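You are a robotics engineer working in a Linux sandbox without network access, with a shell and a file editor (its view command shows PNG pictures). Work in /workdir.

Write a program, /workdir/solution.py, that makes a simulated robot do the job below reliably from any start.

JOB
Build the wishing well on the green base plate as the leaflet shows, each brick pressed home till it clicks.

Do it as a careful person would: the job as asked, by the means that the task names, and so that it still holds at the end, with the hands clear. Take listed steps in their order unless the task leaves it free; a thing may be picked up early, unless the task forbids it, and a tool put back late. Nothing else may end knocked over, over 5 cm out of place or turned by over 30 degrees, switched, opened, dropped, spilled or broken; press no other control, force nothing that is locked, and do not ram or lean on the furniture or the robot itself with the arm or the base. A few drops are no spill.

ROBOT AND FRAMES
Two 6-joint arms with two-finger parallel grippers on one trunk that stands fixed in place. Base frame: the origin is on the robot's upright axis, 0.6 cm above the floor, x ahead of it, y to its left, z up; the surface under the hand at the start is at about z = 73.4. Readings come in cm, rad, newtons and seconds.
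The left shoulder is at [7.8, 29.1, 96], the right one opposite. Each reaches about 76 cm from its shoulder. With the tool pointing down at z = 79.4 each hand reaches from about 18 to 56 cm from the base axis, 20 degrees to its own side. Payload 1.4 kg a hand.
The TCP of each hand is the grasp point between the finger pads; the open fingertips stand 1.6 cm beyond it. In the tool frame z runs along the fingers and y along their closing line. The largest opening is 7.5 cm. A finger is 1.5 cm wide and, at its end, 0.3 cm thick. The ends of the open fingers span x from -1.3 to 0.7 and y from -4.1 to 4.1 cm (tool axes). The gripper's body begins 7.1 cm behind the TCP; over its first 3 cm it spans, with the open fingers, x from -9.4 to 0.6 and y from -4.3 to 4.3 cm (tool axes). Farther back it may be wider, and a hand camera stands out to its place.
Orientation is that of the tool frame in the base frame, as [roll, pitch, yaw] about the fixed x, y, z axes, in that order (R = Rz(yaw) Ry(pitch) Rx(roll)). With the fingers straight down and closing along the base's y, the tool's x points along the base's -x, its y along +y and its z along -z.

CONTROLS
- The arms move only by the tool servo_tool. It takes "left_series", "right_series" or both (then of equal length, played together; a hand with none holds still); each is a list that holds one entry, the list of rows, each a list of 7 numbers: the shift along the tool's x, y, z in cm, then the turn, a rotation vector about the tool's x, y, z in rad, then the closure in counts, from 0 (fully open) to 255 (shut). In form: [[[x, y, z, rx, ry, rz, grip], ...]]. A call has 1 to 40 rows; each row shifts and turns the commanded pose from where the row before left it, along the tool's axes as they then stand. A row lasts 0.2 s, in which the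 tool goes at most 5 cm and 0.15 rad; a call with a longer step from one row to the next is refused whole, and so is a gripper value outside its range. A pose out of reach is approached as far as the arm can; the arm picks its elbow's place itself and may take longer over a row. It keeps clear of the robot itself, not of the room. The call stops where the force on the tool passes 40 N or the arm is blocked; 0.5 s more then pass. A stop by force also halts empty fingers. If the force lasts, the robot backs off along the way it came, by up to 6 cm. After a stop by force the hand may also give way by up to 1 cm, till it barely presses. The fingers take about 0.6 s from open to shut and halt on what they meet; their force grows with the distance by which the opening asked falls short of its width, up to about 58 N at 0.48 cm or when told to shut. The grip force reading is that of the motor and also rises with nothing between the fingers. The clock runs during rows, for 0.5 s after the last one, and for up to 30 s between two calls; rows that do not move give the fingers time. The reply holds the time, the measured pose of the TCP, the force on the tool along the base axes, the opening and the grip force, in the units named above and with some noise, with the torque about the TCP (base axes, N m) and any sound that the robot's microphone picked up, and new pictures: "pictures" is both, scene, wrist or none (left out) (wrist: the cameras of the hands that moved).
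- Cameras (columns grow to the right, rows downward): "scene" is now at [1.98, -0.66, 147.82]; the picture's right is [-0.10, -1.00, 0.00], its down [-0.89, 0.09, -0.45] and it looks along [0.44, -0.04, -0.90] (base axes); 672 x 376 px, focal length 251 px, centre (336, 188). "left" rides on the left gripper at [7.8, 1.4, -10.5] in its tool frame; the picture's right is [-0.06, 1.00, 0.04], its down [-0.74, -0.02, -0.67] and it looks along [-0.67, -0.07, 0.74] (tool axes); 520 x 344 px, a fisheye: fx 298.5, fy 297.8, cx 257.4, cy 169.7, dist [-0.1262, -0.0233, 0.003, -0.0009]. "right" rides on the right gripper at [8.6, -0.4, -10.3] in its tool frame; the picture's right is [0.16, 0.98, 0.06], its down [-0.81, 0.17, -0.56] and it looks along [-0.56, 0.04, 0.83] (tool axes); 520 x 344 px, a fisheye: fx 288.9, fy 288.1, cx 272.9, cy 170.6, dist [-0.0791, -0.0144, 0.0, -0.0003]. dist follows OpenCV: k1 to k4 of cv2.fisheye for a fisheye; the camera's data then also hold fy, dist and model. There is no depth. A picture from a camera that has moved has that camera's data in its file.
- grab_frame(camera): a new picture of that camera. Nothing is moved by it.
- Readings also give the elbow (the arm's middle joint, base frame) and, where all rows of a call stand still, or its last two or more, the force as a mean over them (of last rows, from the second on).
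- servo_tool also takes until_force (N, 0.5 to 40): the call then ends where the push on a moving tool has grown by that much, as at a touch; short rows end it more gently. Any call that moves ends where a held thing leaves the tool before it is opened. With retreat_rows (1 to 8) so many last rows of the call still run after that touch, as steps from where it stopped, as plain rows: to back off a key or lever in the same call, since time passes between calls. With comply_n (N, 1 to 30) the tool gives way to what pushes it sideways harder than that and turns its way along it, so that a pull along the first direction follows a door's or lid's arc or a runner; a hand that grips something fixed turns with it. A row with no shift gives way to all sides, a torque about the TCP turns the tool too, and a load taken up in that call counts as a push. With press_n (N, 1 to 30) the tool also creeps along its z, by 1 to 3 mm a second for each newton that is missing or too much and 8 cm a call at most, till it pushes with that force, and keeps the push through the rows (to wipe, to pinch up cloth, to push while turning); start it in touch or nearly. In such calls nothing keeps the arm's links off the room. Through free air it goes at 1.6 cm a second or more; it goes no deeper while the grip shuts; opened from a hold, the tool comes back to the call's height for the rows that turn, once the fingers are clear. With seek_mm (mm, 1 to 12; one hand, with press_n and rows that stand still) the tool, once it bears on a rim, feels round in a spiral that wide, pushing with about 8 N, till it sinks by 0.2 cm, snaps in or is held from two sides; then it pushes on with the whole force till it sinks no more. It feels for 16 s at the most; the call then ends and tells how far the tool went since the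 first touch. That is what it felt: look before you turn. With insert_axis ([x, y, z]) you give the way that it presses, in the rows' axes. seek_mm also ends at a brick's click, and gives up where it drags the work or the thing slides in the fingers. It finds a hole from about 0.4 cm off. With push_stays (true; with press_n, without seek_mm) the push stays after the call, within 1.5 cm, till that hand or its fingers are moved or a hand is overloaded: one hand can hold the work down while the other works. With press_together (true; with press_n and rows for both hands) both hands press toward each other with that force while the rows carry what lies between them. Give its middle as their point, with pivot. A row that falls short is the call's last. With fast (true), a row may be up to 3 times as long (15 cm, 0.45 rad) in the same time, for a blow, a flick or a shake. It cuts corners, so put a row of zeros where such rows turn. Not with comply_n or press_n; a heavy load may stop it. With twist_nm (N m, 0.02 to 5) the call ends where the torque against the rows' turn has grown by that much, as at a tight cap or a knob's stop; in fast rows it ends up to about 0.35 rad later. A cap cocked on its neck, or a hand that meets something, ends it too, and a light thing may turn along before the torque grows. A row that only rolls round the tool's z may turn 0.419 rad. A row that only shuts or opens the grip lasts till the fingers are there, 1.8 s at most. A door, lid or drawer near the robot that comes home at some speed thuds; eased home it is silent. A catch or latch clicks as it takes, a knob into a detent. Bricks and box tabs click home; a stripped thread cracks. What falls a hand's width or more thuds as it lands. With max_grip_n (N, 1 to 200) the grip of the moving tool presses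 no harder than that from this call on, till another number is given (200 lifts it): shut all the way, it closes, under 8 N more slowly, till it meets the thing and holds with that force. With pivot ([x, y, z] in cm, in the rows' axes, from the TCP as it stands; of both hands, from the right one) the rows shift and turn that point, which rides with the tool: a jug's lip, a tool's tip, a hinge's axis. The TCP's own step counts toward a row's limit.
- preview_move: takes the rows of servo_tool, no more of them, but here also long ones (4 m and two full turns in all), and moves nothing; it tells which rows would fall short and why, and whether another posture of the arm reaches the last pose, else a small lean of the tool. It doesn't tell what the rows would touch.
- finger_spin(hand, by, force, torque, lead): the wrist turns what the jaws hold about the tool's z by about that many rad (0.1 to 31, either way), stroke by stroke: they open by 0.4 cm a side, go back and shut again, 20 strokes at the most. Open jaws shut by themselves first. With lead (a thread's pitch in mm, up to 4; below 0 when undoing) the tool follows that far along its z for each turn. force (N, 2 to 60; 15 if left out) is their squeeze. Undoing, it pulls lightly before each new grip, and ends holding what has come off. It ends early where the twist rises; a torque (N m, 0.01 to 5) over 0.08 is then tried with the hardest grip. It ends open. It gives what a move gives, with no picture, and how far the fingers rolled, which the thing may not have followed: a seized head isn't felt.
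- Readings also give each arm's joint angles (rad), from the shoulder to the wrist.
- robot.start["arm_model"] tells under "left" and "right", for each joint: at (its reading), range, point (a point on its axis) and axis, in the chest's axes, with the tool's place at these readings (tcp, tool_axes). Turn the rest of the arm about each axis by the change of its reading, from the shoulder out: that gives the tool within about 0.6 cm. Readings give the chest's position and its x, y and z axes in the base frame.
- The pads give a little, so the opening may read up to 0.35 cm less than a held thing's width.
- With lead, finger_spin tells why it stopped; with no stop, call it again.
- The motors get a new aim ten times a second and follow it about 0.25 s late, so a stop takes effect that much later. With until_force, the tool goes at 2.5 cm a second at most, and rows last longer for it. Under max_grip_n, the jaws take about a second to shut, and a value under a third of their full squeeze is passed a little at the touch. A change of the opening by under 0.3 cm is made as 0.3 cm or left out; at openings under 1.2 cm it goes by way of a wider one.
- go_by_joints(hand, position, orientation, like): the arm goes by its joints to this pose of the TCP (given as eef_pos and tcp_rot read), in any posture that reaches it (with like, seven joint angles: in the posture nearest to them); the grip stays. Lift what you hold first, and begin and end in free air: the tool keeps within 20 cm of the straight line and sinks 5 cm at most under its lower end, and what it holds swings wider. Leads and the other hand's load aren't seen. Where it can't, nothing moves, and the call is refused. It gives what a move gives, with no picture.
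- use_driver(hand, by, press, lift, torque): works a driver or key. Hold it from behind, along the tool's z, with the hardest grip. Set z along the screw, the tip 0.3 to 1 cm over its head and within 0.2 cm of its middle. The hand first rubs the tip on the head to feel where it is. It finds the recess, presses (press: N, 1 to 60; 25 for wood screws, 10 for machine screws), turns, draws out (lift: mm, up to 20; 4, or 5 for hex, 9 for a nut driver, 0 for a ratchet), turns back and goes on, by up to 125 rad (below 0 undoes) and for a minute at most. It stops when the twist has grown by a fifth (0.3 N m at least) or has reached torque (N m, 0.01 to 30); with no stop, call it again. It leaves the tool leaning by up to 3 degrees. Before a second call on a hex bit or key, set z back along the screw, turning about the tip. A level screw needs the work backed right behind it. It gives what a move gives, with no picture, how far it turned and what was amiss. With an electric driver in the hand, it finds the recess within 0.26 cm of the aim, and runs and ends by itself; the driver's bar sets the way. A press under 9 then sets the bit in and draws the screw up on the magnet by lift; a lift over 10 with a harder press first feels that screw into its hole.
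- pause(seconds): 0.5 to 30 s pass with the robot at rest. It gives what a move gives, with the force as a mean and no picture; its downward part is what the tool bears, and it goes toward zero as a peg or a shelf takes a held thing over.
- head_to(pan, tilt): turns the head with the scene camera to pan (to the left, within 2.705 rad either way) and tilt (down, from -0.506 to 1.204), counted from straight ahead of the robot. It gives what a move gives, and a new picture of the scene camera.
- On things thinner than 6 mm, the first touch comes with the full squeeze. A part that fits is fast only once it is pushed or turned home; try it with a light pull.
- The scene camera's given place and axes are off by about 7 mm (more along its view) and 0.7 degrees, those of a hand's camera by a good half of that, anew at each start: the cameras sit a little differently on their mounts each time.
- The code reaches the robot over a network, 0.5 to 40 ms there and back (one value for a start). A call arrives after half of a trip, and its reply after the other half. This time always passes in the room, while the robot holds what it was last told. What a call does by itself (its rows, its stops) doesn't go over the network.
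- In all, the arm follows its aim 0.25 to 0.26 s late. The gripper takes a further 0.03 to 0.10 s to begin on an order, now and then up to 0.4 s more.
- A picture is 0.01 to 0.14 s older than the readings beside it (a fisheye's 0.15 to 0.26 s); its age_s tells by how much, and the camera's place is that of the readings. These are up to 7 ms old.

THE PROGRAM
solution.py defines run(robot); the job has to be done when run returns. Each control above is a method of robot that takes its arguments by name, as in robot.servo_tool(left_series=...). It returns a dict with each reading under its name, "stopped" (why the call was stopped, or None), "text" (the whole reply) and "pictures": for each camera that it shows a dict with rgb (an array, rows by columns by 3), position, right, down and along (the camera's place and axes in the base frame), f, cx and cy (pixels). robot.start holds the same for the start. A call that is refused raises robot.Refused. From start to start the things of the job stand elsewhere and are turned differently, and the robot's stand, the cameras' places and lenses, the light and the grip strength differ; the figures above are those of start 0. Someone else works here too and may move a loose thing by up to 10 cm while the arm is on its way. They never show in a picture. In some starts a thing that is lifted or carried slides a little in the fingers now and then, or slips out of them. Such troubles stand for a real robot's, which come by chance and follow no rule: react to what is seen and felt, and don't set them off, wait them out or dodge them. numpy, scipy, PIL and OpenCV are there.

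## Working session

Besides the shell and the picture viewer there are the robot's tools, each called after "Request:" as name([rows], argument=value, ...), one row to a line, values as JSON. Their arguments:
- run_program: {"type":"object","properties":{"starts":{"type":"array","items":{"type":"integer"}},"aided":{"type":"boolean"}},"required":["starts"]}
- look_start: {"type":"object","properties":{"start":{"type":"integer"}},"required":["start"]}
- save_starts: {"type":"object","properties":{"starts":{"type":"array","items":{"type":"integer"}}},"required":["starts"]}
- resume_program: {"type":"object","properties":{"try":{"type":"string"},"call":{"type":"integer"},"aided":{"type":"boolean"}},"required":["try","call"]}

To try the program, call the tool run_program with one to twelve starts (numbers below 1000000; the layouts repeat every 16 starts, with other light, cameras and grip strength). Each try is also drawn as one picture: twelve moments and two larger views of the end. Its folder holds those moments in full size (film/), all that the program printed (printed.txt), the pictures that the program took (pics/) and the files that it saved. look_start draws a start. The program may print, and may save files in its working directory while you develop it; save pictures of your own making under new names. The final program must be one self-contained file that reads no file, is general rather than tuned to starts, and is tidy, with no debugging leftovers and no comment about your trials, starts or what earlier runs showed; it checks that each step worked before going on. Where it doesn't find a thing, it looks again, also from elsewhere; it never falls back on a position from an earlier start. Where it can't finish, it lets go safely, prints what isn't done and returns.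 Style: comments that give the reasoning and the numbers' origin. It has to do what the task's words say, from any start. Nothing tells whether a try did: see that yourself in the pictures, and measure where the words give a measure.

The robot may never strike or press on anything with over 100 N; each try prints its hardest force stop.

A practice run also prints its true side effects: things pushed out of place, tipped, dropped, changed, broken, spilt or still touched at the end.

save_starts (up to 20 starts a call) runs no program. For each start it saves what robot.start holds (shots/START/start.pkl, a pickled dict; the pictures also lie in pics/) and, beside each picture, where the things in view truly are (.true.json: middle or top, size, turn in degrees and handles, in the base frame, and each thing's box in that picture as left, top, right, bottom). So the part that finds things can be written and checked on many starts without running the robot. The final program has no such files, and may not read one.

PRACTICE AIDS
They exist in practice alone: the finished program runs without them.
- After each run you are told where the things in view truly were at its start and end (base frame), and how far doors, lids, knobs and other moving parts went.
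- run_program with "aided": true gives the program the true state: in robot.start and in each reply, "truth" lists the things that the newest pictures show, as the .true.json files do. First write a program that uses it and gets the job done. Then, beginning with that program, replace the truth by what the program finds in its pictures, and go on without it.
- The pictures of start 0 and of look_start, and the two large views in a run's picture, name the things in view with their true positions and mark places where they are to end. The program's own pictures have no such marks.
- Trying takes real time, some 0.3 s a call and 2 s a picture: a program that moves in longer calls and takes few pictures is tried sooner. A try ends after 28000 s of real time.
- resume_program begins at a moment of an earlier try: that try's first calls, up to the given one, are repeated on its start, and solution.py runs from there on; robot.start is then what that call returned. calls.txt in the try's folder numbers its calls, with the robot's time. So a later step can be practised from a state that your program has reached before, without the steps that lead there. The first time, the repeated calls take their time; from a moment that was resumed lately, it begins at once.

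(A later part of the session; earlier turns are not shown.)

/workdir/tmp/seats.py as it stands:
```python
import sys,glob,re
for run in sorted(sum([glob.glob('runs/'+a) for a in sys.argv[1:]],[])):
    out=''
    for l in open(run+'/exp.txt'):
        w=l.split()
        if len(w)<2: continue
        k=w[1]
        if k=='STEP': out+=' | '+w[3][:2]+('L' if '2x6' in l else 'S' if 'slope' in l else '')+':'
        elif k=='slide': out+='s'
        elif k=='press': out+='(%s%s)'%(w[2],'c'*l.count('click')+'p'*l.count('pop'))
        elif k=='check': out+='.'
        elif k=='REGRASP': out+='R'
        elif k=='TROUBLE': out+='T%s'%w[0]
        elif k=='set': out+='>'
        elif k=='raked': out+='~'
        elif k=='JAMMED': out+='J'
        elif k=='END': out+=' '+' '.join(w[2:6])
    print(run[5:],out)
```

Request:
run_program(starts=[64,66,67,70,71,75,76,77,78,81,84,85])

```text
start 64: the program ran to its end; ended at 1224 s after 908 calls; force stops 1, the hardest at 40 N; side effects: none; picture: runs/028_start64/film.png
truly, at the start (base frame, cm): green base plate middle [39.9, -12.0, 74.4], turned 104.0 degrees; blue two-by-two building tile middle [46.9, -25.9, 74.2], turned 93.0 degrees; grey two-by-six brick middle [39.0, -46.3, 75.1], turned 16.0 degrees; grey two-by-six brick middle [39.0, 10.8, 75.1], turned -143.0 degrees; grey two-by-two brick middle [52.5, -23.0, 75.1], turned 155.0 degrees; grey two-by-two brick middle [42.6, 7.0, 75.1], turned 121.0 degrees; white round brick middle [49.4, -3.3, 75.1], turned -71.0 degrees; white round brick middle [23.6, 13.5, 74.6], turned 141.0 degrees; pink round brick middle [53.5, -30.9, 75.1], turned 161.0 degrees; pink round brick middle [31.0, 20.2, 75.1], turned 69.0 degrees; brown two-by-six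 building plate middle [34.7, -25.7, 74.4], turned 142.0 degrees; purple two-by-two brick middle [49.1, 11.2, 75.1], turned -43.0 degrees; purple two-by-two sloped brick middle [35.6, 0.2, 75.1], turned 19.0 degrees; purple two-by-two sloped brick middle [50.8, 17.6, 75.1], turned -24.0 degrees; purple two-by-two sloped brick middle [24.1, 26.2, 74.6], turned 130.0 degrees; purple two-by-two sloped brick middle [43.8, 31.9, 74.6], turned -135.0 degrees
truly, at the end (base frame, cm): green base plate middle [38.6, -13.0, 74.4], turned 104.0 degrees; blue two-by-two building tile middle [38.6, -13.0, 74.9], turned 104.0 degrees; grey two-by-six brick middle [35.5, -13.8, 75.7], turned 104.0 degrees; grey two-by-six brick middle [41.7, -12.3, 75.7], turned -76.0 degrees; grey two-by-two brick middle [37.9, -9.9, 75.7], turned 104.0 degrees; white round brick middle [37.8, -9.9, 77.6], turned -76.0 degrees; pink round brick middle [37.8, -9.9, 79.6], turned -166.0 degrees; brown two-by-six building plate middle [38.6, -13.0, 80.8], turned -76.0 degrees; purple two-by-two brick middle [38.6, -13.0, 82.1], turned -76.0 degrees; purple two-by-two sloped brick middle [39.4, -16.1, 82.1], turned -76.0 degrees; purple two-by-two sloped brick middle [39.0, -14.6, 84.0], turned -76.0 degrees; purple two-by-two sloped brick middle [38.2, -11.5, 84.0], turned 104.0 degrees; purple two-by-two sloped brick middle [37.8, -9.9, 82.1], turned 104.0 degrees; yellow round brick middle [38.6, -13.0, 86.0], turned -166.0 degrees
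The wishing well is built.

start 66: the program ran to its end; ended at 1519 s after 1073 calls; force stops 0; side effects: none; picture: runs/028_start66/film.png
truly, at the start (base frame, cm): green base plate middle [45.6, -13.9, 74.4], turned 96.0 degrees; blue two-by-two building tile middle [58.5, -26.1, 74.2], turned -7.0 degrees; grey two-by-six brick middle [43.1, -48.4, 75.0], turned 13.0 degrees; grey two-by-six brick middle [32.5, 26.8, 74.5], turned 25.0 degrees; grey two-by-two brick middle [53.2, -34.7, 75.0], turned -34.0 degrees; grey two-by-two brick middle [30.7, -40.8, 74.5], turned 155.0 degrees; white round brick middle [45.6, 15.7, 75.0], turned 158.0 degrees; white round brick middle [30.3, 7.0, 74.5], turned 143.0 degrees; pink round brick middle [55.4, -2.4, 75.0], turned -137.0 degrees; pink round brick middle [56.2, 8.1, 75.0], turned 129.0 degrees; brown two-by-six building plate middle [37.2, -31.1, 74.4], turned 77.0 degrees; purple two-by-two brick middle [42.9, 7.3, 75.0], turned -55.0 degrees; purple two-by-two sloped brick middle [44.9, -29.8, 75.0], turned -86.0 degrees; purple two-by-two sloped brick middle [46.2, 0.2, 75.0], turned -46.0 degrees; purple two-by-two sloped brick middle [51.7, 20.6, 75.0], turned -31.0 degrees; purple two-by-two sloped brick middle [29.7, 19.6, 74.5], turned -153.0 degrees
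truly, at the end (base frame, cm): green base plate middle [45.9, -13.7, 74.4], turned 98.0 degrees; grey two-by-six brick middle [46.3, -16.9, 75.7], turned 8.0 degrees; grey two-by-six brick middle [45.4, -10.5, 75.7], turned -172.0 degrees; grey two-by-two brick middle [42.7, -14.2, 75.7], turned 98.0 degrees; white round brick middle [42.7, -14.1, 77.6], turned 98.0 degrees; pink round brick middle [42.7, -14.1, 79.5], turned 98.0 degrees; brown two-by-six building plate middle [45.9, -13.7, 80.8], turned 8.0 degrees; purple two-by-two sloped brick middle [42.7, -14.1, 82.1], turned -172.0 degrees; purple two-by-two sloped brick middle [47.5, -13.4, 84.0], turned 8.0 degrees; purple two-by-two sloped brick middle [44.3, -13.9, 84.0], turned -172.0 degrees; yellow round brick middle [45.9, -13.7, 85.9], turned 98.0 degrees
The wishing well is built.

start 67: the program ran to its end; ended at 1409 s after 937 calls; force stops 0; side effects: none; picture: runs/028_start67/film.png
truly, at the start (base frame, cm): green base plate middle [33.0, -20.2, 75.4], turned -1.0 degrees; blue two-by-two building tile middle [41.4, -30.9, 75.2], turned 47.0 degrees; grey two-by-six brick middle [28.2, -46.9, 76.0], turned 70.0 degrees; grey two-by-six brick middle [43.1, 11.4, 76.0], turned -106.0 degrees; grey two-by-two brick middle [36.8, 9.8, 76.0], turned 115.0 degrees; grey two-by-two brick middle [44.3, -16.1, 76.0], turned -99.0 degrees; white round brick middle [52.1, 19.9, 75.5], turned -37.0 degrees; white round brick middle [41.0, -39.3, 76.0], turned 156.0 degrees; pink round brick middle [47.2, -33.5, 76.0], turned -35.0 degrees; pink round brick middle [51.5, 5.9, 76.0], turned 46.0 degrees; brown two-by-six building plate middle [28.1, -33.6, 75.4],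 turned -91.0 degrees; purple two-by-two brick middle [37.9, 0.4, 76.0], turned -9.0 degrees; purple two-by-two sloped brick middle [34.3, -46.7, 76.0], turned 2.0 degrees; purple two-by-two sloped brick middle [31.5, -5.6, 76.0], turned -133.0 degrees; purple two-by-two sloped brick middle [24.3, 16.7, 75.5], turned -158.0 degrees; purple two-by-two sloped brick middle [41.6, 22.0, 75.5], turned -92.0 degrees
truly, at the end (base frame, cm): green base plate middle [33.0, -17.5, 75.4], turned 0.0 degrees; blue two-by-two building tile middle [33.0, -17.5, 75.8], turned 90.0 degrees; grey two-by-six brick middle [29.8, -17.5, 76.7], turned -90.0 degrees; grey two-by-six brick middle [36.2, -17.5, 76.7], turned -90.0 degrees; grey two-by-two brick middle [33.1, -14.3, 76.6], turned 90.0 degrees; grey two-by-two brick middle [33.0, -20.7, 76.7], turned -90.0 degrees; white round brick middle [33.0, -20.7, 78.6], turned -90.0 degrees; white round brick middle [33.0, -14.3, 78.6], turned 180.0 degrees; pink round brick middle [33.0, -20.7, 80.5], turned 0.0 degrees; pink round brick middle [33.0, -14.3, 80.5], turned 0.0 degrees; brown two-by-six building plate middle [33.0, -17.5, 81.8], turned 90.0 degrees; purple two-by-two brick middle [33.0, -17.5, 83.1], turned 0.0 degrees; purple two-by-two sloped brick middle [33.0, -14.3, 83.1], turned 90.0 degrees; purple two-by-two sloped brick middle [33.0, -20.7, 83.1], turned -90.0 degrees; purple two-by-two sloped brick middle [33.0, -19.1, 85.0], turned -90.0 degrees; purple two-by-two sloped brick middle [33.0, -15.9, 85.0], turned 90.0 degrees
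The wishing well is built.

start 70: the program ran to its end; ended at 1398 s after 1006 calls; force stops 0; side effects: none; picture: runs/028_start70/film.png
truly, at the start (base frame, cm): green base plate middle [44.6, -6.3, 75.0], turned 110.0 degrees; blue two-by-two building tile middle [57.2, -10.5, 74.8], turned 21.0 degrees; grey two-by-six brick middle [56.7, -33.0, 75.7], turned -130.0 degrees; grey two-by-six brick middle [40.9, 20.1, 75.7], turned 20.0 degrees; grey two-by-two brick middle [59.9, -22.7, 75.7], turned -137.0 degrees; grey two-by-two brick middle [48.1, -35.8, 75.7], turned -26.0 degrees; white round brick middle [27.7, 21.2, 75.2], turned 102.0 degrees; white round brick middle [28.8, 15.1, 75.2], turned -105.0 degrees; pink round brick middle [54.2, 20.6, 75.7], turned -154.0 degrees; pink round brick middle [38.3, 9.3, 75.7], turned 120.0 degrees; brown two-by-six building plate middle [41.0, -26.4, 75.0], turned -81.0 degrees; purple two-by-two brick middle [39.9, 27.7, 75.7], turned -87.0 degrees; purple two-by-two sloped brick middle [56.0, 11.8, 75.7], turned -157.0 degrees; purple two-by-two sloped brick middle [49.7, -18.8, 75.7], turned 13.0 degrees; purple two-by-two sloped brick middle [57.6, 5.7, 75.7], turned -27.0 degrees; purple two-by-two sloped brick middle [30.9, 37.2, 75.2], turned 39.0 degrees
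truly, at the end (base frame, cm): green base plate middle [42.8, -3.3, 75.0], turned 101.0 degrees; blue two-by-two building tile middle [42.8, -3.3, 75.5], turned 11.0 degrees; grey two-by-six brick middle [46.0, -2.7, 76.3], turned -79.0 degrees; grey two-by-six brick middle [39.7, -3.9, 76.3], turned -79.0 degrees; grey two-by-two brick middle [42.2, -0.2, 76.3], turned -169.0 degrees; white round brick middle [42.2, -0.2, 78.2], turned -169.0 degrees; pink round brick middle [42.2, -0.1, 80.2], turned -169.0 degrees; brown two-by-six building plate middle [42.9, -3.3, 81.4], turned -79.0 degrees; purple two-by-two brick middle [42.9, -3.3, 82.7], turned -169.0 degrees; purple two-by-two sloped brick middle [42.6, -1.7, 84.7], turned 101.0 degrees; purple two-by-two sloped brick middle [42.2, -0.1, 82.7], turned 101.0 degrees; purple two-by-two sloped brick middle [43.5, -6.4, 82.7], turned -79.0 degrees; purple two-by-two sloped brick middle [43.2, -4.9, 84.7], turned -79.0 degrees; yellow round brick middle [42.9, -3.3, 86.6], turned -169.0 degrees
The wishing well is built.

start 71: the program ran to its end; ended at 1476 s after 1011 calls; force stops 0; side effects: none; picture: runs/028_start71/film.png
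truly, at the start (base frame, cm): green base plate middle [47.0, -15.1, 75.3], turned 22.0 degrees; blue two-by-two building tile middle [52.9, -29.3, 75.0], turned 84.0 degrees; grey two-by-six brick middle [37.2, -46.6, 75.9], turned 90.0 degrees; grey two-by-six brick middle [56.3, 25.7, 75.4], turned -1.0 degrees; grey two-by-two brick middle [44.4, 18.9, 75.9], turned 104.0 degrees; grey two-by-two brick middle [31.3, -42.1, 75.4], turned 13.0 degrees; white round brick middle [53.5, -42.1, 75.9], turned 14.0 degrees; white round brick middle [42.6, 9.0, 75.9], turned -51.0 degrees; pink round brick middle [61.4, 15.5, 75.9], turned 167.0 degrees; pink round brick middle [42.3, 0.4, 75.9], turned 111.0 degrees; brown two-by-six building plate middle [38.5, -32.0, 75.3], turned -84.0 degrees; purple two-by-two brick middle [43.1, 28.5, 75.4], turned -39.0 degrees; purple two-by-two sloped brick middle [50.8, -0.1, 75.9], turned -18.0 degrees; purple two-by-two sloped brick middle [63.3, 3.2, 75.9], turned -69.0 degrees; purple two-by-two sloped brick middle [44.3, -30.2, 75.9], turned 55.0 degrees; purple two-by-two sloped brick middle [36.9, 20.6, 75.4], turned -28.0 degrees
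truly, at the end (base frame, cm): green base plate middle [46.8, -15.3, 75.3], turned 20.0 degrees; blue two-by-two building tile middle [46.8, -15.3, 75.7], turned 110.0 degrees; grey two-by-six brick middle [47.9, -18.3, 76.6], turned -160.0 degrees; grey two-by-six brick middle [45.6, -12.3, 76.5], turned -160.0 degrees; grey two-by-two brick middle [49.8, -14.2, 76.5], turned -70.0 degrees; grey two-by-two brick middle [43.8, -16.4, 76.5], turned -70.0 degrees; white round brick middle [49.7, -14.1, 78.5], turned 110.0 degrees; white round brick middle [43.7, -16.4, 78.5], turned -160.0 degrees; pink round brick middle [43.7, -16.4, 80.4], turned 110.0 degrees; pink round brick middle [49.7, -14.1, 80.4], turned 110.0 degrees; brown two-by-six building plate middle [46.7, -15.3, 81.7], turned 20.0 degrees; purple two-by-two brick middle [46.7, -15.3, 82.9], turned -70.0 degrees; purple two-by-two sloped brick middle [48.2, -14.7, 84.9], turned 20.0 degrees; purple two-by-two sloped brick middle [45.2, -15.8, 84.9], turned -160.0 degrees; purple two-by-two sloped brick middle [49.7, -14.1, 82.9], turned 20.0 degrees; purple two-by-two sloped brick middle [43.7, -16.4, 82.9], turned -160.0 degrees
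The wishing well is built.

start 75: the program ran to its end; ended at 1575 s after 1094 calls; force stops 0; side effects: none; picture: runs/028_start75/film.png
truly, at the start (base frame, cm): green base plate middle [42.2, 2.6, 74.1], turned 17.0 degrees; blue two-by-two building tile middle [50.0, -7.1, 73.9], turned 139.0 degrees; grey two-by-six brick middle [50.7, -26.6, 74.8], turned 173.0 degrees; grey two-by-six brick middle [39.1, 36.0, 74.8], turned -178.0 degrees; grey two-by-two brick middle [56.5, 5.5, 74.8], turned 10.0 degrees; grey two-by-two brick middle [53.6, 30.4, 74.8], turned 113.0 degrees; white round brick middle [25.7, 44.5, 74.3], turned -92.0 degrees; white round brick middle [40.9, 28.4, 74.8], turned 44.0 degrees; pink round brick middle [34.2, 25.7, 74.8], turned -111.0 degrees; pink round brick middle [38.3, -31.0, 74.8], turned 147.0 degrees; brown two-by-six building plate middle [40.5, -13.2, 74.1], turned -145.0 degrees; purple two-by-two brick middle [42.6, 46.5, 74.3], turned 156.0 degrees; purple two-by-two sloped brick middle [29.4, -16.5, 74.3], turned -85.0 degrees; purple two-by-two sloped brick middle [27.7, 20.4, 74.3], turned -86.0 degrees; purple two-by-two sloped brick middle [51.2, -13.1, 74.8], turned -36.0 degrees; purple two-by-two sloped brick middle [26.6, 31.6, 74.3], turned 165.0 degrees
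truly, at the end (base frame, cm): green base plate middle [39.7, 3.9, 74.1], turned 15.0 degrees; blue two-by-two building tile middle [39.7, 3.9, 74.6], turned 105.0 degrees; grey two-by-six brick middle [40.6, 0.8, 75.4], turned -165.0 degrees; grey two-by-six brick middle [38.9, 7.0, 75.4], turned -165.0 degrees; grey two-by-two brick middle [42.8, 4.7, 75.4], turned -75.0 degrees; grey two-by-two brick middle [36.6, 3.1, 75.4], turned 15.0 degrees; white round brick middle [36.6, 3.1, 77.3], turned -165.0 degrees; white round brick middle [42.8, 4.7, 77.3], turned 15.0 degrees; pink round brick middle [42.8, 4.7, 79.2], turned -165.0 degrees; pink round brick middle [36.6, 3.1, 79.2], turned -165.0 degrees; brown two-by-six building plate middle [39.7, 3.9, 80.5], turned -165.0 degrees; purple two-by-two brick middle [39.7, 3.9, 81.8], turned 105.0 degrees; purple two-by-two sloped brick middle [36.6, 3.1, 81.8], turned -165.0 degrees; purple two-by-two sloped brick middle [42.8, 4.7, 81.8], turned 15.0 degrees; purple two-by-two sloped brick middle [41.3, 4.3, 83.7], turned 15.0 degrees; purple two-by-two sloped brick middle [38.2, 3.5, 83.7], turned -165.0 degrees
The wishing well is built.

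start 76: the program ran to its end; ended at 1339 s after 911 calls; force stops 0; side effects: none; picture: runs/028_start76/film.png
truly, at the start (base frame, cm): green base plate middle [37.8, -7.3, 74.8], turned 25.0 degrees; blue two-by-two building tile middle [49.1, -18.6, 74.6], turned -161.0 degrees; grey two-by-six brick middle [27.7, -34.8, 75.4], turned 82.0 degrees; grey two-by-six brick middle [47.7, 19.6, 75.4], turned 108.0 degrees; grey two-by-two brick middle [52.5, 20.3, 75.4], turned -145.0 degrees; grey two-by-two brick middle [42.6, 11.3, 75.4], turned -48.0 degrees; white round brick middle [25.6, 23.1, 74.9], turned 50.0 degrees; white round brick middle [25.3, 14.9, 74.9], turned -24.0 degrees; pink round brick middle [49.7, -2.2, 75.4], turned -87.0 degrees; pink round brick middle [38.5, -23.3, 75.4], turned 177.0 degrees; brown two-by-six building plate middle [29.6, -23.1, 74.8], turned -103.0 degrees; purple two-by-two brick middle [27.7, 34.4, 74.9], turned 59.0 degrees; purple two-by-two sloped brick middle [37.7, 16.2, 75.4], turned -57.0 degrees; purple two-by-two sloped brick middle [34.7, 8.8, 75.4], turned -151.0 degrees; purple two-by-two sloped brick middle [39.9, -29.1, 75.4], turned -76.0 degrees; purple two-by-two sloped brick middle [33.4, -36.7, 75.4], turned 147.0 degrees
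truly, at the end (base frame, cm): green base plate middle [37.3, -7.4, 74.8], turned 25.0 degrees; blue two-by-two building tile middle [37.3, -7.4, 75.2], turned -155.0 degrees; grey two-by-six brick middle [40.2, -6.0, 76.1], turned -65.0 degrees; grey two-by-six brick middle [34.4, -8.7, 76.1], turned 115.0 degrees; grey two-by-two brick middle [38.7, -10.3, 76.1], turned -155.0 degrees; grey two-by-two brick middle [35.9, -4.5, 76.1], turned 25.0 degrees; white round brick middle [35.9, -4.5, 78.0], turned -65.0 degrees; pink round brick middle [35.9, -4.5, 79.9], turned -65.0 degrees; brown two-by-six building plate middle [37.3, -7.4, 81.2], turned -65.0 degrees; purple two-by-two brick middle [37.3, -7.4, 82.5], turned -65.0 degrees; purple two-by-two sloped brick middle [37.9, -8.8, 84.4], turned -65.0 degrees; purple two-by-two sloped brick middle [35.9, -4.5, 82.5], turned 115.0 degrees; purple two-by-two sloped brick middle [36.6, -5.9, 84.4], turned 115.0 degrees; purple two-by-two sloped brick middle [38.6, -10.3, 82.5], turned -65.0 degrees; yellow round brick middle [37.2, -7.4, 86.3], turned 25.0 degrees
The wishing well is built.

start 77: the program ran to its end; ended at 1255 s after 913 calls; force stops 0; side effects: none; picture: runs/028_start77/film.png
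truly, at the start (base frame, cm): green base plate middle [39.8, -19.9, 74.3], turned 85.0 degrees; blue two-by-two building tile middle [52.2, -34.4, 74.1], turned -179.0 degrees; grey two-by-six brick middle [36.6, -52.6, 74.9], turned 2.0 degrees; grey two-by-six brick middle [54.5, 12.3, 74.9], turned 173.0 degrees; grey two-by-two brick middle [55.5, -12.9, 74.9], turned 2.0 degrees; grey two-by-two brick middle [52.2, -5.4, 74.9], turned -172.0 degrees; white round brick middle [52.7, -25.4, 74.9], turned -76.0 degrees; white round brick middle [33.5, 25.1, 74.4], turned -162.0 degrees; pink round brick middle [37.5, -47.0, 74.9], turned -36.0 degrees; pink round brick middle [45.9, 8.4, 74.9], turned -134.0 degrees; brown two-by-six building plate middle [36.9, -33.7, 74.3], turned -109.0 degrees; purple two-by-two brick middle [31.3, 6.5, 74.4], turned 106.0 degrees; purple two-by-two sloped brick middle [27.2, -41.3, 74.4], turned -160.0 degrees; purple two-by-two sloped brick middle [30.1, -3.8, 74.4], turned 30.0 degrees; purple two-by-two sloped brick middle [31.9, 14.4, 74.4], turned -14.0 degrees; purple two-by-two sloped brick middle [45.2, 21.8, 74.4], turned -149.0 degrees
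truly, at the end (base frame, cm): green base plate middle [39.8, -20.5, 74.3], turned 84.0 degrees; blue two-by-two building tile middle [39.8, -20.5, 74.7], turned 174.0 degrees; grey two-by-six brick middle [39.5, -23.6, 75.6], turned -6.0 degrees; grey two-by-six brick middle [40.1, -17.3, 75.6], turned 174.0 degrees; grey two-by-two brick middle [36.6, -20.1, 75.5], turned 84.0 degrees; grey two-by-two brick middle [43.0, -20.8, 75.5], turned -96.0 degrees; white round brick middle [43.0, -20.8, 77.5], turned -6.0 degrees; white round brick middle [36.6, -20.1, 77.5], turned 174.0 degrees; pink round brick middle [43.0, -20.8, 79.4], turned -6.0 degrees; pink round brick middle [36.6, -20.1, 79.4], turned 174.0 degrees; brown two-by-six building plate middle [39.8, -20.5, 80.7], turned 174.0 degrees; purple two-by-two brick middle [39.8, -20.4, 82.0], turned 84.0 degrees; purple two-by-two sloped brick middle [36.6, -20.1, 82.0], turned 174.0 degrees; purple two-by-two sloped brick middle [43.0, -20.8, 82.0], turned -6.0 degrees; purple two-by-two sloped brick middle [38.2, -20.3, 83.9], turned 174.0 degrees; purple two-by-two sloped brick middle [41.4, -20.6, 83.9], turned -6.0 degrees
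The wishing well is built.

start 78: the program ran to its end; ended at 1694 s after 1191 calls; force stops 0; side effects: none; picture: runs/028_start78/film.png
truly, at the start (base frame, cm): green base plate middle [51.7, -16.7, 74.3], turned 81.0 degrees; blue two-by-two building tile middle [66.0, -34.1, 74.1], turned 0.0 degrees; grey two-by-six brick middle [61.0, -47.4, 74.9], turned 92.0 degrees; grey two-by-six brick middle [50.9, 9.7, 74.9], turned -143.0 degrees; grey two-by-two brick middle [63.1, 1.3, 74.9], turned -152.0 degrees; grey two-by-two brick middle [49.7, -5.6, 74.9], turned 151.0 degrees; white round brick middle [39.5, 12.0, 74.4], turned 106.0 degrees; white round brick middle [61.6, 25.4, 74.4], turned 100.0 degrees; pink round brick middle [67.8, -7.6, 74.9], turned -141.0 degrees; pink round brick middle [68.5, 8.0, 74.9], turned -178.0 degrees; brown two-by-six building plate middle [47.9, -30.9, 74.3], turned -101.0 degrees; purple two-by-two brick middle [48.9, 14.5, 74.9], turned 108.0 degrees; purple two-by-two sloped brick middle [39.1, -40.1, 74.4], turned 115.0 degrees; purple two-by-two sloped brick middle [51.6, -50.9, 74.9], turned -165.0 degrees; purple two-by-two sloped brick middle [64.1, -25.5, 74.9], turned -145.0 degrees; purple two-by-two sloped brick middle [50.7, 24.3, 74.4], turned 127.0 degrees
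truly, at the end (base frame, cm): green base plate middle [51.1, -17.2, 74.3], turned 85.0 degrees; blue two-by-two building tile middle [51.1, -17.2, 74.7], turned -5.0 degrees; grey two-by-six brick middle [51.4, -14.0, 75.6], turned 175.0 degrees; grey two-by-six brick middle [50.8, -20.4, 75.6], turned 175.0 degrees; grey two-by-two brick middle [54.3, -17.5, 75.5], turned -95.0 degrees; grey two-by-two brick middle [47.9, -16.9, 75.5], turned 175.0 degrees; white round brick middle [54.3, -17.5, 77.5], turned 85.0 degrees; white round brick middle [47.9, -16.9, 77.5], turned 85.0 degrees; pink round brick middle [47.9, -16.9, 79.4], turned -95.0 degrees; pink round brick middle [54.3, -17.5, 79.4], turned 85.0 degrees; purple two-by-two sloped brick middle [47.9, -17.0, 81.9], turned 175.0 degrees; purple two-by-two sloped brick middle [49.5, -17.1, 83.9], turned 175.0 degrees; yellow round brick middle [51.1, -17.3, 85.8], turned -95.0 degrees
The wishing well is built.

start 81: the program ran to its end; ended at 1454 s after 1032 calls; force stops 0; side effects: none; picture: runs/028_start81/film.png
truly, at the start (base frame, cm): green base plate middle [49.9, -16.6, 75.6], turned 161.0 degrees; blue two-by-two building tile middle [52.4, -28.1, 75.3], turned -99.0 degrees; grey two-by-six brick middle [41.8, -46.5, 76.2], turned -71.0 degrees; grey two-by-six brick middle [58.8, 14.8, 76.2], turned -34.0 degrees; grey two-by-two brick middle [50.3, -4.2, 76.2], turned 159.0 degrees; grey two-by-two brick middle [48.2, -47.4, 76.2], turned -70.0 degrees; white round brick middle [48.9, 11.0, 76.2], turned 11.0 degrees; white round brick middle [42.0, 12.2, 76.2], turned -61.0 degrees; pink round brick middle [59.4, -0.2, 76.2], turned 122.0 degrees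; pink round brick middle [58.8, -25.2, 76.2], turned 133.0 degrees; brown two-by-six building plate middle [39.6, -30.9, 75.6], turned -74.0 degrees; purple two-by-two brick middle [51.3, 18.9, 76.2], turned -53.0 degrees; purple two-by-two sloped brick middle [30.0, -29.0, 75.7], turned -54.0 degrees; purple two-by-two sloped brick middle [33.1, -4.8, 75.7], turned -151.0 degrees; purple two-by-two sloped brick middle [51.4, 26.9, 75.7], turned 68.0 degrees; purple two-by-two sloped brick middle [34.3, 25.9, 75.7], turned -153.0 degrees
truly, at the end (base frame, cm): green base plate middle [50.5, -16.1, 75.6], turned 159.0 degrees; grey two-by-six brick middle [49.4, -19.1, 76.9], turned -21.0 degrees; grey two-by-six brick middle [51.7, -13.2, 76.8], turned -21.0 degrees; grey two-by-two brick middle [47.5, -15.0, 76.8], turned 69.0 degrees; white round brick middle [47.5, -15.0, 78.8], turned -21.0 degrees; pink round brick middle [47.5, -15.0, 80.7], turned 159.0 degrees; purple two-by-two sloped brick middle [47.5, -15.0, 83.2], turned 159.0 degrees; purple two-by-two sloped brick middle [49.0, -15.6, 85.2], turned 159.0 degrees; yellow round brick middle [50.5, -16.1, 87.1], turned 69.0 degrees
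The wishing well is built.

start 84: the program ran to its end; ended at 1702 s after 1169 calls; force stops 0; side effects: none; picture: runs/028_start84/film.png
truly, at the start (base frame, cm): green base plate middle [53.6, -14.9, 74.5], turned 99.0 degrees; blue two-by-two building tile middle [65.4, -23.2, 74.3], turned 12.0 degrees; grey two-by-six brick middle [66.0, -41.8, 75.1], turned -166.0 degrees; grey two-by-six brick middle [53.9, 32.2, 74.6], turned -107.0 degrees; grey two-by-two brick middle [47.3, -4.0, 75.1], turned -80.0 degrees; grey two-by-two brick middle [51.8, -44.6, 75.1], turned 112.0 degrees; white round brick middle [45.2, 18.3, 75.1], turned -57.0 degrees; white round brick middle [41.1, 32.0, 74.6], turned 35.0 degrees; pink round brick middle [60.6, -31.3, 75.1], turned -83.0 degrees; pink round brick middle [48.4, 13.4, 75.1], turned 70.0 degrees; brown two-by-six building plate middle [49.3, -32.2, 74.5], turned -73.0 degrees; purple two-by-two brick middle [64.6, -15.6, 75.1], turned -155.0 degrees; purple two-by-two sloped brick middle [57.4, -28.0, 75.1], turned 37.0 degrees; purple two-by-two sloped brick middle [59.8, 1.8, 75.1], turned -166.0 degrees; purple two-by-two sloped brick middle [46.3, 7.6, 75.1], turned -104.0 degrees; purple two-by-two sloped brick middle [63.2, 21.0, 75.1], turned 126.0 degrees
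truly, at the end (base frame, cm): green base plate middle [52.7, -16.7, 74.5], turned 85.0 degrees; blue two-by-two building tile middle [52.7, -16.7, 74.9], turned -5.0 degrees; grey two-by-six brick middle [51.4, -13.4, 75.8], turned 175.0 degrees; grey two-by-six brick middle [52.4, -19.9, 75.8], turned -5.0 degrees; grey two-by-two brick middle [49.5, -16.4, 75.8], turned -5.0 degrees; grey two-by-two brick middle [55.9, -16.9, 75.8], turned 175.0 degrees; white round brick middle [49.5, -16.4, 77.7], turned -5.0 degrees; white round brick middle [55.9, -16.9, 77.7], turned -5.0 degrees; pink round brick middle [55.9, -16.9, 79.6], turned -95.0 degrees; purple two-by-two sloped brick middle [51.1, -16.6, 84.1], turned 175.0 degrees; purple two-by-two sloped brick middle [49.5, -16.4, 82.2], turned 175.0 degrees; yellow round brick middle [52.7, -16.7, 86.0], turned -5.0 degrees
The wishing well is built.

start 85: the program ran to its end; ended at 1571 s after 1110 calls; force stops 0; side effects: none; picture: runs/028_start85/film.png
truly, at the start (base frame, cm): green base plate middle [48.7, -16.4, 74.3], turned 100.0 degrees; blue two-by-two building tile middle [47.0, -27.5, 74.1], turned -110.0 degrees; grey two-by-six brick middle [40.6, -45.2, 75.0], turned 98.0 degrees; grey two-by-six brick middle [61.9, 6.9, 75.0], turned 94.0 degrees; grey two-by-two brick middle [58.4, -4.1, 75.0], turned 158.0 degrees; grey two-by-two brick middle [48.8, -50.8, 75.0], turned 180.0 degrees; white round brick middle [39.5, 28.7, 74.5], turned 25.0 degrees; white round brick middle [60.1, -22.2, 75.0], turned 170.0 degrees; pink round brick middle [49.6, -40.1, 75.0], turned 38.0 degrees; pink round brick middle [58.6, 19.6, 75.0], turned -156.0 degrees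; brown two-by-six building plate middle [41.0, -32.9, 74.3], turned -90.0 degrees; purple two-by-two brick middle [35.2, 13.3, 74.5], turned -73.0 degrees; purple two-by-two sloped brick middle [51.3, -0.3, 75.0], turned 25.0 degrees; purple two-by-two sloped brick middle [33.2, 3.2, 74.5], turned -165.0 degrees; purple two-by-two sloped brick middle [48.5, 17.6, 75.0], turned 76.0 degrees; purple two-by-two sloped brick middle [46.4, 10.9, 75.0], turned 12.0 degrees
truly, at the end (base frame, cm): green base plate middle [47.8, -16.5, 74.3], turned 103.0 degrees; grey two-by-six brick middle [48.5, -19.7, 75.6], turned -167.0 degrees; grey two-by-six brick middle [47.1, -13.4, 75.6], turned 13.0 degrees; grey two-by-two brick middle [44.7, -17.3, 75.6], turned 13.0 degrees; purple two-by-two sloped brick middle [44.7, -17.3, 82.0], turned -167.0 degrees; purple two-by-two sloped brick middle [46.2, -16.9, 83.9], turned -167.0 degrees; yellow round brick middle [47.8, -16.6, 85.9], turned -167.0 degrees
The wishing well is built.
```

```bash
cd /workdir; ls runs/028_start84 runs/028_start84/film | head -50; python tmp/seats.py '028_*'; grep -n "TROUBLE\|well sure\|relocate\| ! " runs/028_start*/exp.txt | cut -c1-200
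```

```text
runs/028_start84:
calls.txt
exp.txt
film
film.png
log.pkl
pics
printed.txt
snaps.pkl
solution.py
state.pkl

runs/028_start84/film:
00_0s.png
01_44s.png
02_97s.png
03_207s.png
04_296s.png
05_420s.png
06_584s.png
07_803s.png
08_1043s.png
09_1283s.png
10_1498s.png
11_1702s.png
028_start64  | bl:ss.(25c). | grL:s(23).(36).(36).(36).T168. | grL:s(23).(36).(36).(36).(36).(13c). | gr:T273 | gr:s(23).(25c). | gr:ss(23).(13c). | wh:s(23).(13c). | wh:s(23).(13c). | pi:s(23).(13c). | pi:s(16c). | brL:ss(23).(13c). | pu:s(16c). | puS:s(23).(25c). | puS:s(23c). | puS:s(16c). | puS:> | puS:s(23).(13c). | ye:s(16c). sim 1224 s cpu
028_start66  | bl:s.(36).Rs.(25c). | grL:ss(23).(36).(36).(25c). | grL:> | grL:s(23).(36).(36).(36c). | gr:s(23).(25c). | gr:sss(23).(13c). | wh:s(23).(13c). | wh:s(16c). | pi:s(16c). | pi:> | pi:s(16c). | brL:T594 | brL:~ | brL:s(23).(36).(36).(13c). | pu:s(23).Rss(23cp).(13c). | puS:s(23).(13c). | puS:s(23).(13c). | puS:> | puS:s(23).(36c). | puS:> | puS:ss(23).(13c). | ye:s(16c). sim 1519 s cpu
028_start67 T19 | bl:s.(25c). | grL:s(23).(36).(36).(36).(25c). | grL:s(23).(36).(36).(36).(25c). | gr:s(23).(25c). | gr:s(23).(25c). | wh:s(23).(13c). | wh:s(16c). | pi:s(23c).(13c). | pi:s(16c). | brL:s(23c). | pu:T591 | pu:s(23).(13c). | puS:s(16c). | puS:s(23).(25c). | puS:s(23).(13c). | puS:> | puS:s(23).(25c). | ye:T869 | ye:> | ye:s(16c). sim 1409 s cpu
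028_start70  | bl:sss.(25c). | grL:s(23).(36).(36).(36).(13c). | grL:s(23).(36).(36).(25c). | gr:s(23).(13). | gr:sss(23).(13c). | wh:s(23).(13c). | wh:s(23). | pi:s(16cc). | pi:s(23).(25ccp). | brL:s(23).(36).(13c). | pu:s(23c). | puS:s(23c). | puS:sssssssssssT787> | puS:ss(23c).(13). | puS:s(16c). | puS:> | puS:s(16c). | ye:s(23).(13c). sim 1398 s cpu
028_start71  | bl:s.(25c). | grL:> | grL:s(23).(36).(36).(25c). | grL:ss(23).(36).(36).(36).(25c). | gr:s(23).(25c). | gr:> | gr:s(16c). | wh:s(16c).(13). | wh:s(23).(13c). | pi:s(23c). | pi:> | pi:s(16c). | brL:~ | brL:s(23c). | pu:> | pu:s(23).(13c). | puS:s(16c). | puS:> | puS:s(23).(13c). | puS:s(23).(25c). | puS:~ | puS:> | puS:s(23).(25c). | ye:s(16c). sim 1476 s cpu
028_start75  | bl:s.(25c). | grL:s(23).(36).(36).(36).(25c). | grL:s(23).(36).(36).(36).(25c). | gr:s(23).(25c). | gr:s(16c). | wh:s(23).(36).(36).Rssss(23).(13c). | wh:s(23).(13c). | pi:s(23).T573 | pi:s(23). | pi:s(16c). | brL:s(23c). | pu:s(23).(13c). | puS:s(23).(25c). | puS:s(16c). | puS:sss(23).(25c). | puS:sssssssssssT992> | puS:s(16c). | ye:s(23).(25c). sim 1575 s cpu
028_start76  | bl:s.(25c). | grL:ss(23).(36).(36).(25c). | grL:~ | grL:s(23).(36).(36).(36).(25c). | gr:ss(23).(13). | gr:s(16c). | wh:s(16c). | wh:s(16c). | pi:T463> | pi:s(23).(13c). | pi:s(23).(25c). | brL:s(23).(36).(13c). | pu:s(23).(25c). | puS:s(23).(13). | puS:s(23).(13c). | puS:s(16c). | puS:s(23).(13c). | ye:s(16c). sim 1339 s cpu
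028_start77  | bl:s.(25c). | grL:s(23).(36).(36).(36).(25c). | grL:> | grL:s(23).(36).(36).(36).(25c). | gr:s(23c). | gr:s(23).(13c). | wh:s(23).(13). | wh:s(16c). | pi:s(23).(36).(36).(13c). | pi:s(23).(13c). | brL:s(23c). | pu:s(16c). | puS:s(23).(13c). | puS:s(23).(13c). | puS:s(16c). | puS:> | puS:s(23).(13c).R(9). | ye:s(23).(13c). sim 1255 s cpu
028_start78  | bl:> | bl:s.(25c). | grL:> | grL:ss(23).(36).(36).(25c). | grL:> | grL:s(23).(36).(36).(36).(25c). | gr:s(23).(13c). | gr:~ | gr:> | gr:ss(23c). | wh:s(23).(13c). | wh:> | wh:s(16c). | pi:~ | pi:> | pi:s(16c). | pi:~ | pi:> | pi:s(16c). | brL:s(23c). | pu:> | pu:s(16c). | puS:s(23).(13c). | puS:> | puS:s(23).(25c). | puS:> | puS:s(16c). | puS:> | puS:sssss(23).(36c). | ye:> | ye:s(16c). sim 1694 s cpu
028_start81  | bl:s.(25c). | grL:ss(23).(36).(36).(36).(25c). | grL:> | grL:s(23).(36).(36).(36).(36).(25c). | gr:ss(23).(13). | gr:ss(23). | wh:s(23).(13c). | wh:T453 | wh:> | wh:s(16c). | pi:s(23).(13). | pi:> | pi:s(16c). | brL:s(23). | pu:> | pu:ss(23).(13c). | puS:s(23).(13c). | puS:s(23).(13c). | puS:> | puS:ss(23). | puS:> | puS:s(23). | ye:s(23).(13c). sim 1454 s cpu
028_start84  | bl:> | bl:s.(25c). | grL:> | grL:s(23).(36).(36).(36).(25c). | grL:> | grL:T248 | grL:sssssssss(23).(36).(36).(36c). | gr:s(16c). | gr:s(16c). | wh:> | wh:s(23).(25c). | wh:T535 | wh:> | wh:s(23).(13c). | pi:s(23c). | pi:> | pi:s(16c). | brL:~ | brL:s(23c). | pu:> | pu:s(23).(13). | puS:s(16c).(25c). | puS:s(23).(13c). | puS:> | puS:s(23).(36).(25c). | puS:~ | puS:> | puS:s(23).(13c). | ye:s(16c). sim 1702 s cpu
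028_start85  | bl:s.(25c). | grL:s(23).(36).(36).(36).(25c). | grL:~ | grL:> | grL:ss(23).(36).(36).(36).(25c). | gr:s(16c). | gr:> | gr:s(23).(13c). | wh:s(16c). | wh:> | wh:s(23).(13c). | pi:s(16c). | pi:> | pi:s(23).(13c). | brL:T642 | brL:~ | brL:s(23c). | pu:ss(23).(13c). | puS:s(23).(13c). | puS:s(16c). | puS:sss(23).Rs(23).(13c). | puS:> | puS:s(23).(13c). | ye:> | ye:s(23).(36c).(36). sim 1571 s cpu
runs/028_start64/exp.txt:43: 83       !  heard: click
runs/028_start64/exp.txt:69:168       ! stopped in row 5 (right hand): the force on the tool passed its limit at 40 N (the readings are from after the stop); the commanded pose is now the measured one
runs/028_start64/exp.txt:70:168 TROUBLE the right arm stopped (stopped in row 5 (right hand): the force on the tool passed its limit at 40 N (the readings are from after the stop); the commanded pose 
runs/028_start64/exp.txt:97:266       !  heard: click
runs/028_start64/exp.txt:102:273 TROUBLE the grey 2x2 brick is not where it was
runs/028_start64/exp.txt:121:323       !  heard: click
runs/028_start64/exp.txt:144:384       !  heard: click
runs/028_start64/exp.txt:157:408       !  heard: pop
runs/028_start64/exp.txt:158:409       !  heard: click
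runs/028_start64/exp.txt:166:431       !  heard: click
runs/028_start64/exp.txt:186:477       !  heard: click
runs/028_start64/exp.txt:206:529       !  heard: click
runs/028_start64/exp.txt:226:569       !  heard: click
runs/028_start64/exp.txt:249:624       !  heard: click
runs/028_start64/exp.txt:267:662       !  heard: click
runs/028_start64/exp.txt:287:715       !  heard: click
runs/028_start64/exp.txt:305:754       !  heard: click
runs/028_start64/exp.txt:323:789       !  heard: click
runs/028_start64/exp.txt:352:864       !  heard: click
runs/028_start64/exp.txt:370:901       !  heard: click
runs/028_start66/exp.txt:49:102       !  heard: click
runs/028_start66/exp.txt:76:182       !  heard: click
runs/028_start66/exp.txt:109:285       !  heard: click
runs/028_start66/exp.txt:129:335       !  heard: click
runs/028_start66/exp.txt:155:398       !  heard: click
runs/028_start66/exp.txt:175:445       !  heard: click
runs/028_start66/exp.txt:193:480       !  heard: click
runs/028_start66/exp.txt:212:526       !  heard: click
runs/028_start66/exp.txt:239:587       !  heard: click
runs/028_start66/exp.txt:244:594 TROUBLE the brown 2x6 plate needs another plan
runs/028_start66/exp.txt:269:671       !  heard: click
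runs/028_start66/exp.txt:298:740       !  heard: click, pop
runs/028_start66/exp.txt:301:753       !  heard: click
runs/028_start66/exp.txt:321:807       !  heard: click
runs/028_start66/exp.txt:341:859       !  heard: click
runs/028_start66/exp.txt:370:940       !  heard: click
runs/028_start66/exp.txt:402:1032       !  heard: click
runs/028_start66/exp.txt:420:1067       !  heard: click
runs/028_start67/exp.txt:7: 19       !  right hand out of reach, approached as far as the arm can: row 11 (row 11: the arm would meet the robot's body; short by 0.5 cm and 0.07 rad)
runs/028_start67/exp.txt:8: 19 TROUBLE the right arm stopped (out of reach)
runs/028_start67/exp.txt:48: 94       !  heard: click
runs/028_start67/exp.txt:79:188       !  heard: click
runs/028_start67/exp.txt:105:274       !  heard: click
runs/028_start67/exp.txt:125:326       !  heard: click
runs/028_start67/exp.txt:145:377       !  heard: click
runs/028_start67/exp.txt:165:424       !  heard: click
runs/028_start67/exp.txt:184:461       !  heard: click
runs/028_start67/exp.txt:197:488       !  heard: pop
runs/028_start67/exp.txt:203:497       !  heard: click
runs/028_start67/exp.txt:206:510       !  heard: click
runs/028_start67/exp.txt:224:546       !  heard: click
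runs/028_start67/exp.txt:242:584       !  heard: click
runs/028_start67/exp.txt:247:591 TROUBLE the purple 2x2 brick is not where it was
runs/028_start67/exp.txt:265:635       !  heard: click
runs/028_start67/exp.txt:283:671       !  heard: click
runs/028_start67/exp.txt:303:725       !  heard: click
runs/028_start67/exp.txt:323:777       !  heard: click
runs/028_start67/exp.txt:352:857       !  heard: click
runs/028_start67/exp.txt:359:869       !  right hand out of reach, approached as far as the arm can: row 1 (row 1: the arm would meet the robot's body; short by 0.5 cm and 0.0 rad)
runs/028_start67/exp.txt:360:869 TROUBLE the right arm stopped (out of reach)
runs/028_start67/exp.txt:385:931       !  heard: click
runs/028_start70/exp.txt:46: 87       !  heard: click
runs/028_start70/exp.txt:67:145    well sure 1.06 jump 1.8
runs/028_start70/exp.txt:73:176       !  heard: click
runs/028_start70/exp.txt:97:254       !  heard: click
runs/028_start70/exp.txt:117:303       !  heard: click
runs/028_start70/exp.txt:143:369       !  heard: click
runs/028_start70/exp.txt:163:420       !  heard: click
runs/028_start70/exp.txt:182:456       !  heard: click
runs/028_start70/exp.txt:194:479       !  heard: pop
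runs/028_start70/exp.txt:200:489       !  heard: click, click
runs/028_start70/exp.txt:220:541       !  heard: click, pop
runs/028_start70/exp.txt:221:542       !  heard: click
runs/028_start70/exp.txt:243:602       !  heard: click
runs/028_start70/exp.txt:261:640       !  heard: click
runs/028_start70/exp.txt:279:683       !  heard: click
runs/028_start70/exp.txt:328:787 TROUBLE the purple slope does not find its studs
runs/028_start70/exp.txt:348:839       !  heard: click
runs/028_start70/exp.txt:350:841       !  heard: pop
runs/028_start70/exp.txt:352:851       !  heard: click
runs/028_start70/exp.txt:370:890       !  heard: click
runs/028_start70/exp.txt:397:951       !  heard: click
runs/028_start70/exp.txt:417:1000       !  heard: click
runs/028_start71/exp.txt:40: 76       !  heard: click
runs/028_start71/exp.txt:73:180       !  heard: click
runs/028_start71/exp.txt:102:272       !  heard: click
runs/028_start71/exp.txt:122:323       !  heard: click
runs/028_start71/exp.txt:149:387       !  heard: click
runs/028_start71/exp.txt:167:422       !  heard: click
runs/028_start71/exp.txt:169:424       !  heard: pop
runs/028_start71/exp.txt:171:432       !  heard: click
runs/028_start71/exp.txt:191:483       !  heard: click
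runs/028_start71/exp.txt:209:520       !  heard: click
runs/028_start71/exp.txt:236:586       !  heard: click
runs/028_start71/exp.txt:257:631       !  heard: click
runs/028_start71/exp.txt:286:704       !  heard: click
runs/028_start71/exp.txt:304:740       !  heard: click
runs/028_start71/exp.txt:333:823       !  heard: click
runs/028_start71/exp.txt:353:875       !  heard: click
runs/028_start71/exp.txt:385:969       !  heard: click
runs/028_start71/exp.txt:403:1005       !  heard: click
runs/028_start75/exp.txt:40: 74       !  heard: click
runs/028_start75/exp.txt:68:168       !  heard: click
runs/028_start75/exp.txt:94:259       !  heard: click
runs/028_start75/exp.txt:114:312       !  heard: click
runs/028_start75/exp.txt:130:349    well sure 0.77 jump 0.2
runs/028_start75/exp.txt:133:351       !  heard: click
runs/028_start75/exp.txt:181:483       !  heard: click
runs/028_start75/exp.txt:201:532       !  heard: click
runs/028_start75/exp.txt:221:573 TROUBLE the pink round brick is not on its seat
runs/028_start75/exp.txt:238:606       !  heard: click
runs/028_start75/exp.txt:255:643       !  heard: click
runs/028_start75/exp.txt:273:682       !  heard: click
runs/028_start75/exp.txt:293:732       !  heard: click
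runs/028_start75/exp.txt:313:786       !  heard: click
runs/028_start75/exp.txt:331:825       !  heard: click
runs/028_start75/exp.txt:353:871    well sure 1.02 jump 0.9
runs/028_start75/exp.txt:358:886       !  heard: click
runs/028_start75/exp.txt:407:992 TROUBLE the purple slope does not find its studs
runs/028_start75/exp.txt:424:1036       !  heard: click
runs/028_start75/exp.txt:444:1089       !  heard: click
runs/028_start76/exp.txt:40: 77       !  heard: click
runs/028_start76/exp.txt:68:158       !  heard: click
runs/028_start76/exp.txt:97:261       !  heard: click
runs/028_start76/exp.txt:120:319       !  heard: click
runs/028_start76/exp.txt:138:355       !  heard: click
runs/028_start76/exp.txt:156:393       !  heard: click
runs/028_start76/exp.txt:174:429       !  heard: click
runs/028_start76/exp.txt:191:463 TROUBLE the pink round brick does not come to rest over its seat
runs/028_start76/exp.txt:210:516       !  heard: click
runs/028_start76/exp.txt:230:564       !  heard: click
runs/028_start76/exp.txt:252:624       !  heard: click
runs/028_start76/exp.txt:272:673       !  heard: click
runs/028_start76/exp.txt:292:722       !  heard: click
runs/028_start76/exp.txt:312:775       !  heard: click
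runs/028_start76/exp.txt:330:811       !  heard: click
runs/028_start76/exp.txt:350:867       !  heard: click
runs/028_start76/exp.txt:368:904       !  heard: click
runs/028_start77/exp.txt:40: 74       !  heard: click
runs/028_start77/exp.txt:66:158       !  heard: click
runs/028_start77/exp.txt:101:271       !  heard: click
runs/028_start77/exp.txt:119:306       !  heard: click
runs/028_start77/exp.txt:139:357       !  heard: click
runs/028_start77/exp.txt:159:406       !  heard: click
runs/028_start77/exp.txt:177:443       !  heard: click
runs/028_start77/exp.txt:201:515       !  heard: click
runs/028_start77/exp.txt:221:560       !  heard: click
runs/028_start77/exp.txt:239:593       !  heard: click
runs/028_start77/exp.txt:257:626       !  heard: click
runs/028_start77/exp.txt:277:675       !  heard: click
runs/028_start77/exp.txt:297:724       !  heard: click
runs/028_start77/exp.txt:315:763       !  heard: click
runs/028_start77/exp.txt:344:846       !  heard: click
runs/028_start77/exp.txt:369:908       !  heard: click
runs/028_start78/exp.txt:49: 97       !  heard: click
runs/028_start78/exp.txt:85:206       !  heard: click
runs/028_start78/exp.txt:120:320       !  heard: click
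runs/028_start78/exp.txt:140:374       !  heard: click
runs/028_start78/exp.txt:173:462       !  heard: click
runs/028_start78/exp.txt:193:512       !  heard: click
runs/028_start78/exp.txt:220:571       !  heard: click
runs/028_start78/exp.txt:250:647       !  heard: click
runs/028_start78/exp.txt:280:718       !  heard: click
runs/028_start78/exp.txt:298:755       !  heard: click
runs/028_start78/exp.txt:325:815       !  heard: click
runs/028_start78/exp.txt:345:867       !  heard: click
runs/028_start78/exp.txt:374:946       !  heard: click
runs/028_start78/exp.txt:401:1007       !  heard: click
runs/028_start78/exp.txt:442:1118       !  heard: click
runs/028_start78/exp.txt:469:1185       !  heard: click
runs/028_start81/exp.txt:40: 78       !  heard: click
runs/028_start81/exp.txt:69:170       !  heard: click
runs/028_start81/exp.txt:106:298       !  heard: click
runs/028_start81/exp.txt:129:353       !  heard: click
runs/028_start81/exp.txt:151:399       !  heard: click
runs/028_start81/exp.txt:170:447       !  heard: click
runs/028_start81/exp.txt:175:453 TROUBLE the white round brick is not where it was
runs/028_start81/exp.txt:201:521       !  heard: click
runs/028_start81/exp.txt:221:569       !  heard: click
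runs/028_start81/exp.txt:248:630       !  heard: click
runs/028_start81/exp.txt:267:673       !  heard: click
runs/028_start81/exp.txt:298:748       !  heard: click
runs/028_start81/exp.txt:318:797       !  heard: click
runs/028_start81/exp.txt:338:848       !  heard: click
runs/028_start81/exp.txt:369:916       !  heard: click
runs/028_start81/exp.txt:396:979       !  heard: click
runs/028_start81/exp.txt:415:1027       !  heard: click
runs/028_start84/exp.txt:49:100       !  heard: click
runs/028_start84/exp.txt:80:183    well sure 1.04 jump 2.1
runs/028_start84/exp.txt:86:213       !  heard: click
runs/028_start84/exp.txt:100:248 TROUBLE the grey 2x6 brick is not where it was
runs/028_start84/exp.txt:138:330    well sure 1.01 jump 0.8
runs/028_start84/exp.txt:150:379       !  heard: click
runs/028_start84/exp.txt:168:414       !  heard: click
runs/028_start84/exp.txt:186:451       !  heard: click
runs/028_start84/exp.txt:215:528       !  heard: click
runs/028_start84/exp.txt:220:535 TROUBLE the white round brick is not where it was
runs/028_start84/exp.txt:247:607       !  heard: click
runs/028_start84/exp.txt:265:644       !  heard: click
runs/028_start84/exp.txt:292:707       !  heard: click
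runs/028_start84/exp.txt:313:752       !  heard: click
runs/028_start84/exp.txt:342:826       !  heard: click
runs/028_start84/exp.txt:360:863       !  heard: click
runs/028_start84/exp.txt:362:864       !  heard: pop
runs/028_start84/exp.txt:364:878       !  heard: click
runs/028_start84/exp.txt:384:931       !  heard: click
runs/028_start84/exp.txt:415:1026       !  heard: click
runs/028_start84/exp.txt:447:1128       !  heard: click
runs/028_start84/exp.txt:465:1163       !  heard: click
runs/028_start85/exp.txt:40: 76       !  heard: click
runs/028_start85/exp.txt:66:163       !  heard: click
runs/028_start85/exp.txt:107:298       !  heard: click
runs/028_start85/exp.txt:125:333       !  heard: click
runs/028_start85/exp.txt:154:413       !  heard: click
runs/028_start85/exp.txt:172:447       !  heard: click
runs/028_start85/exp.txt:201:523       !  heard: click
runs/028_start85/exp.txt:219:557       !  heard: click
runs/028_start85/exp.txt:248:636       !  heard: click
runs/028_start85/exp.txt:253:642 TROUBLE the brown 2x6 plate needs another plan
runs/028_start85/exp.txt:272:683       !  heard: click
runs/028_start85/exp.txt:295:741       !  heard: click
runs/028_start85/exp.txt:315:792       !  heard: click
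runs/028_start85/exp.txt:333:829       !  heard: click
runs/028_start85/exp.txt:370:931       !  heard: click
runs/028_start85/exp.txt:399:1013       !  heard: click
runs/028_start85/exp.txt:427:1079       !  heard: pop
runs/028_start85/exp.txt:429:1090       !  heard: click
```

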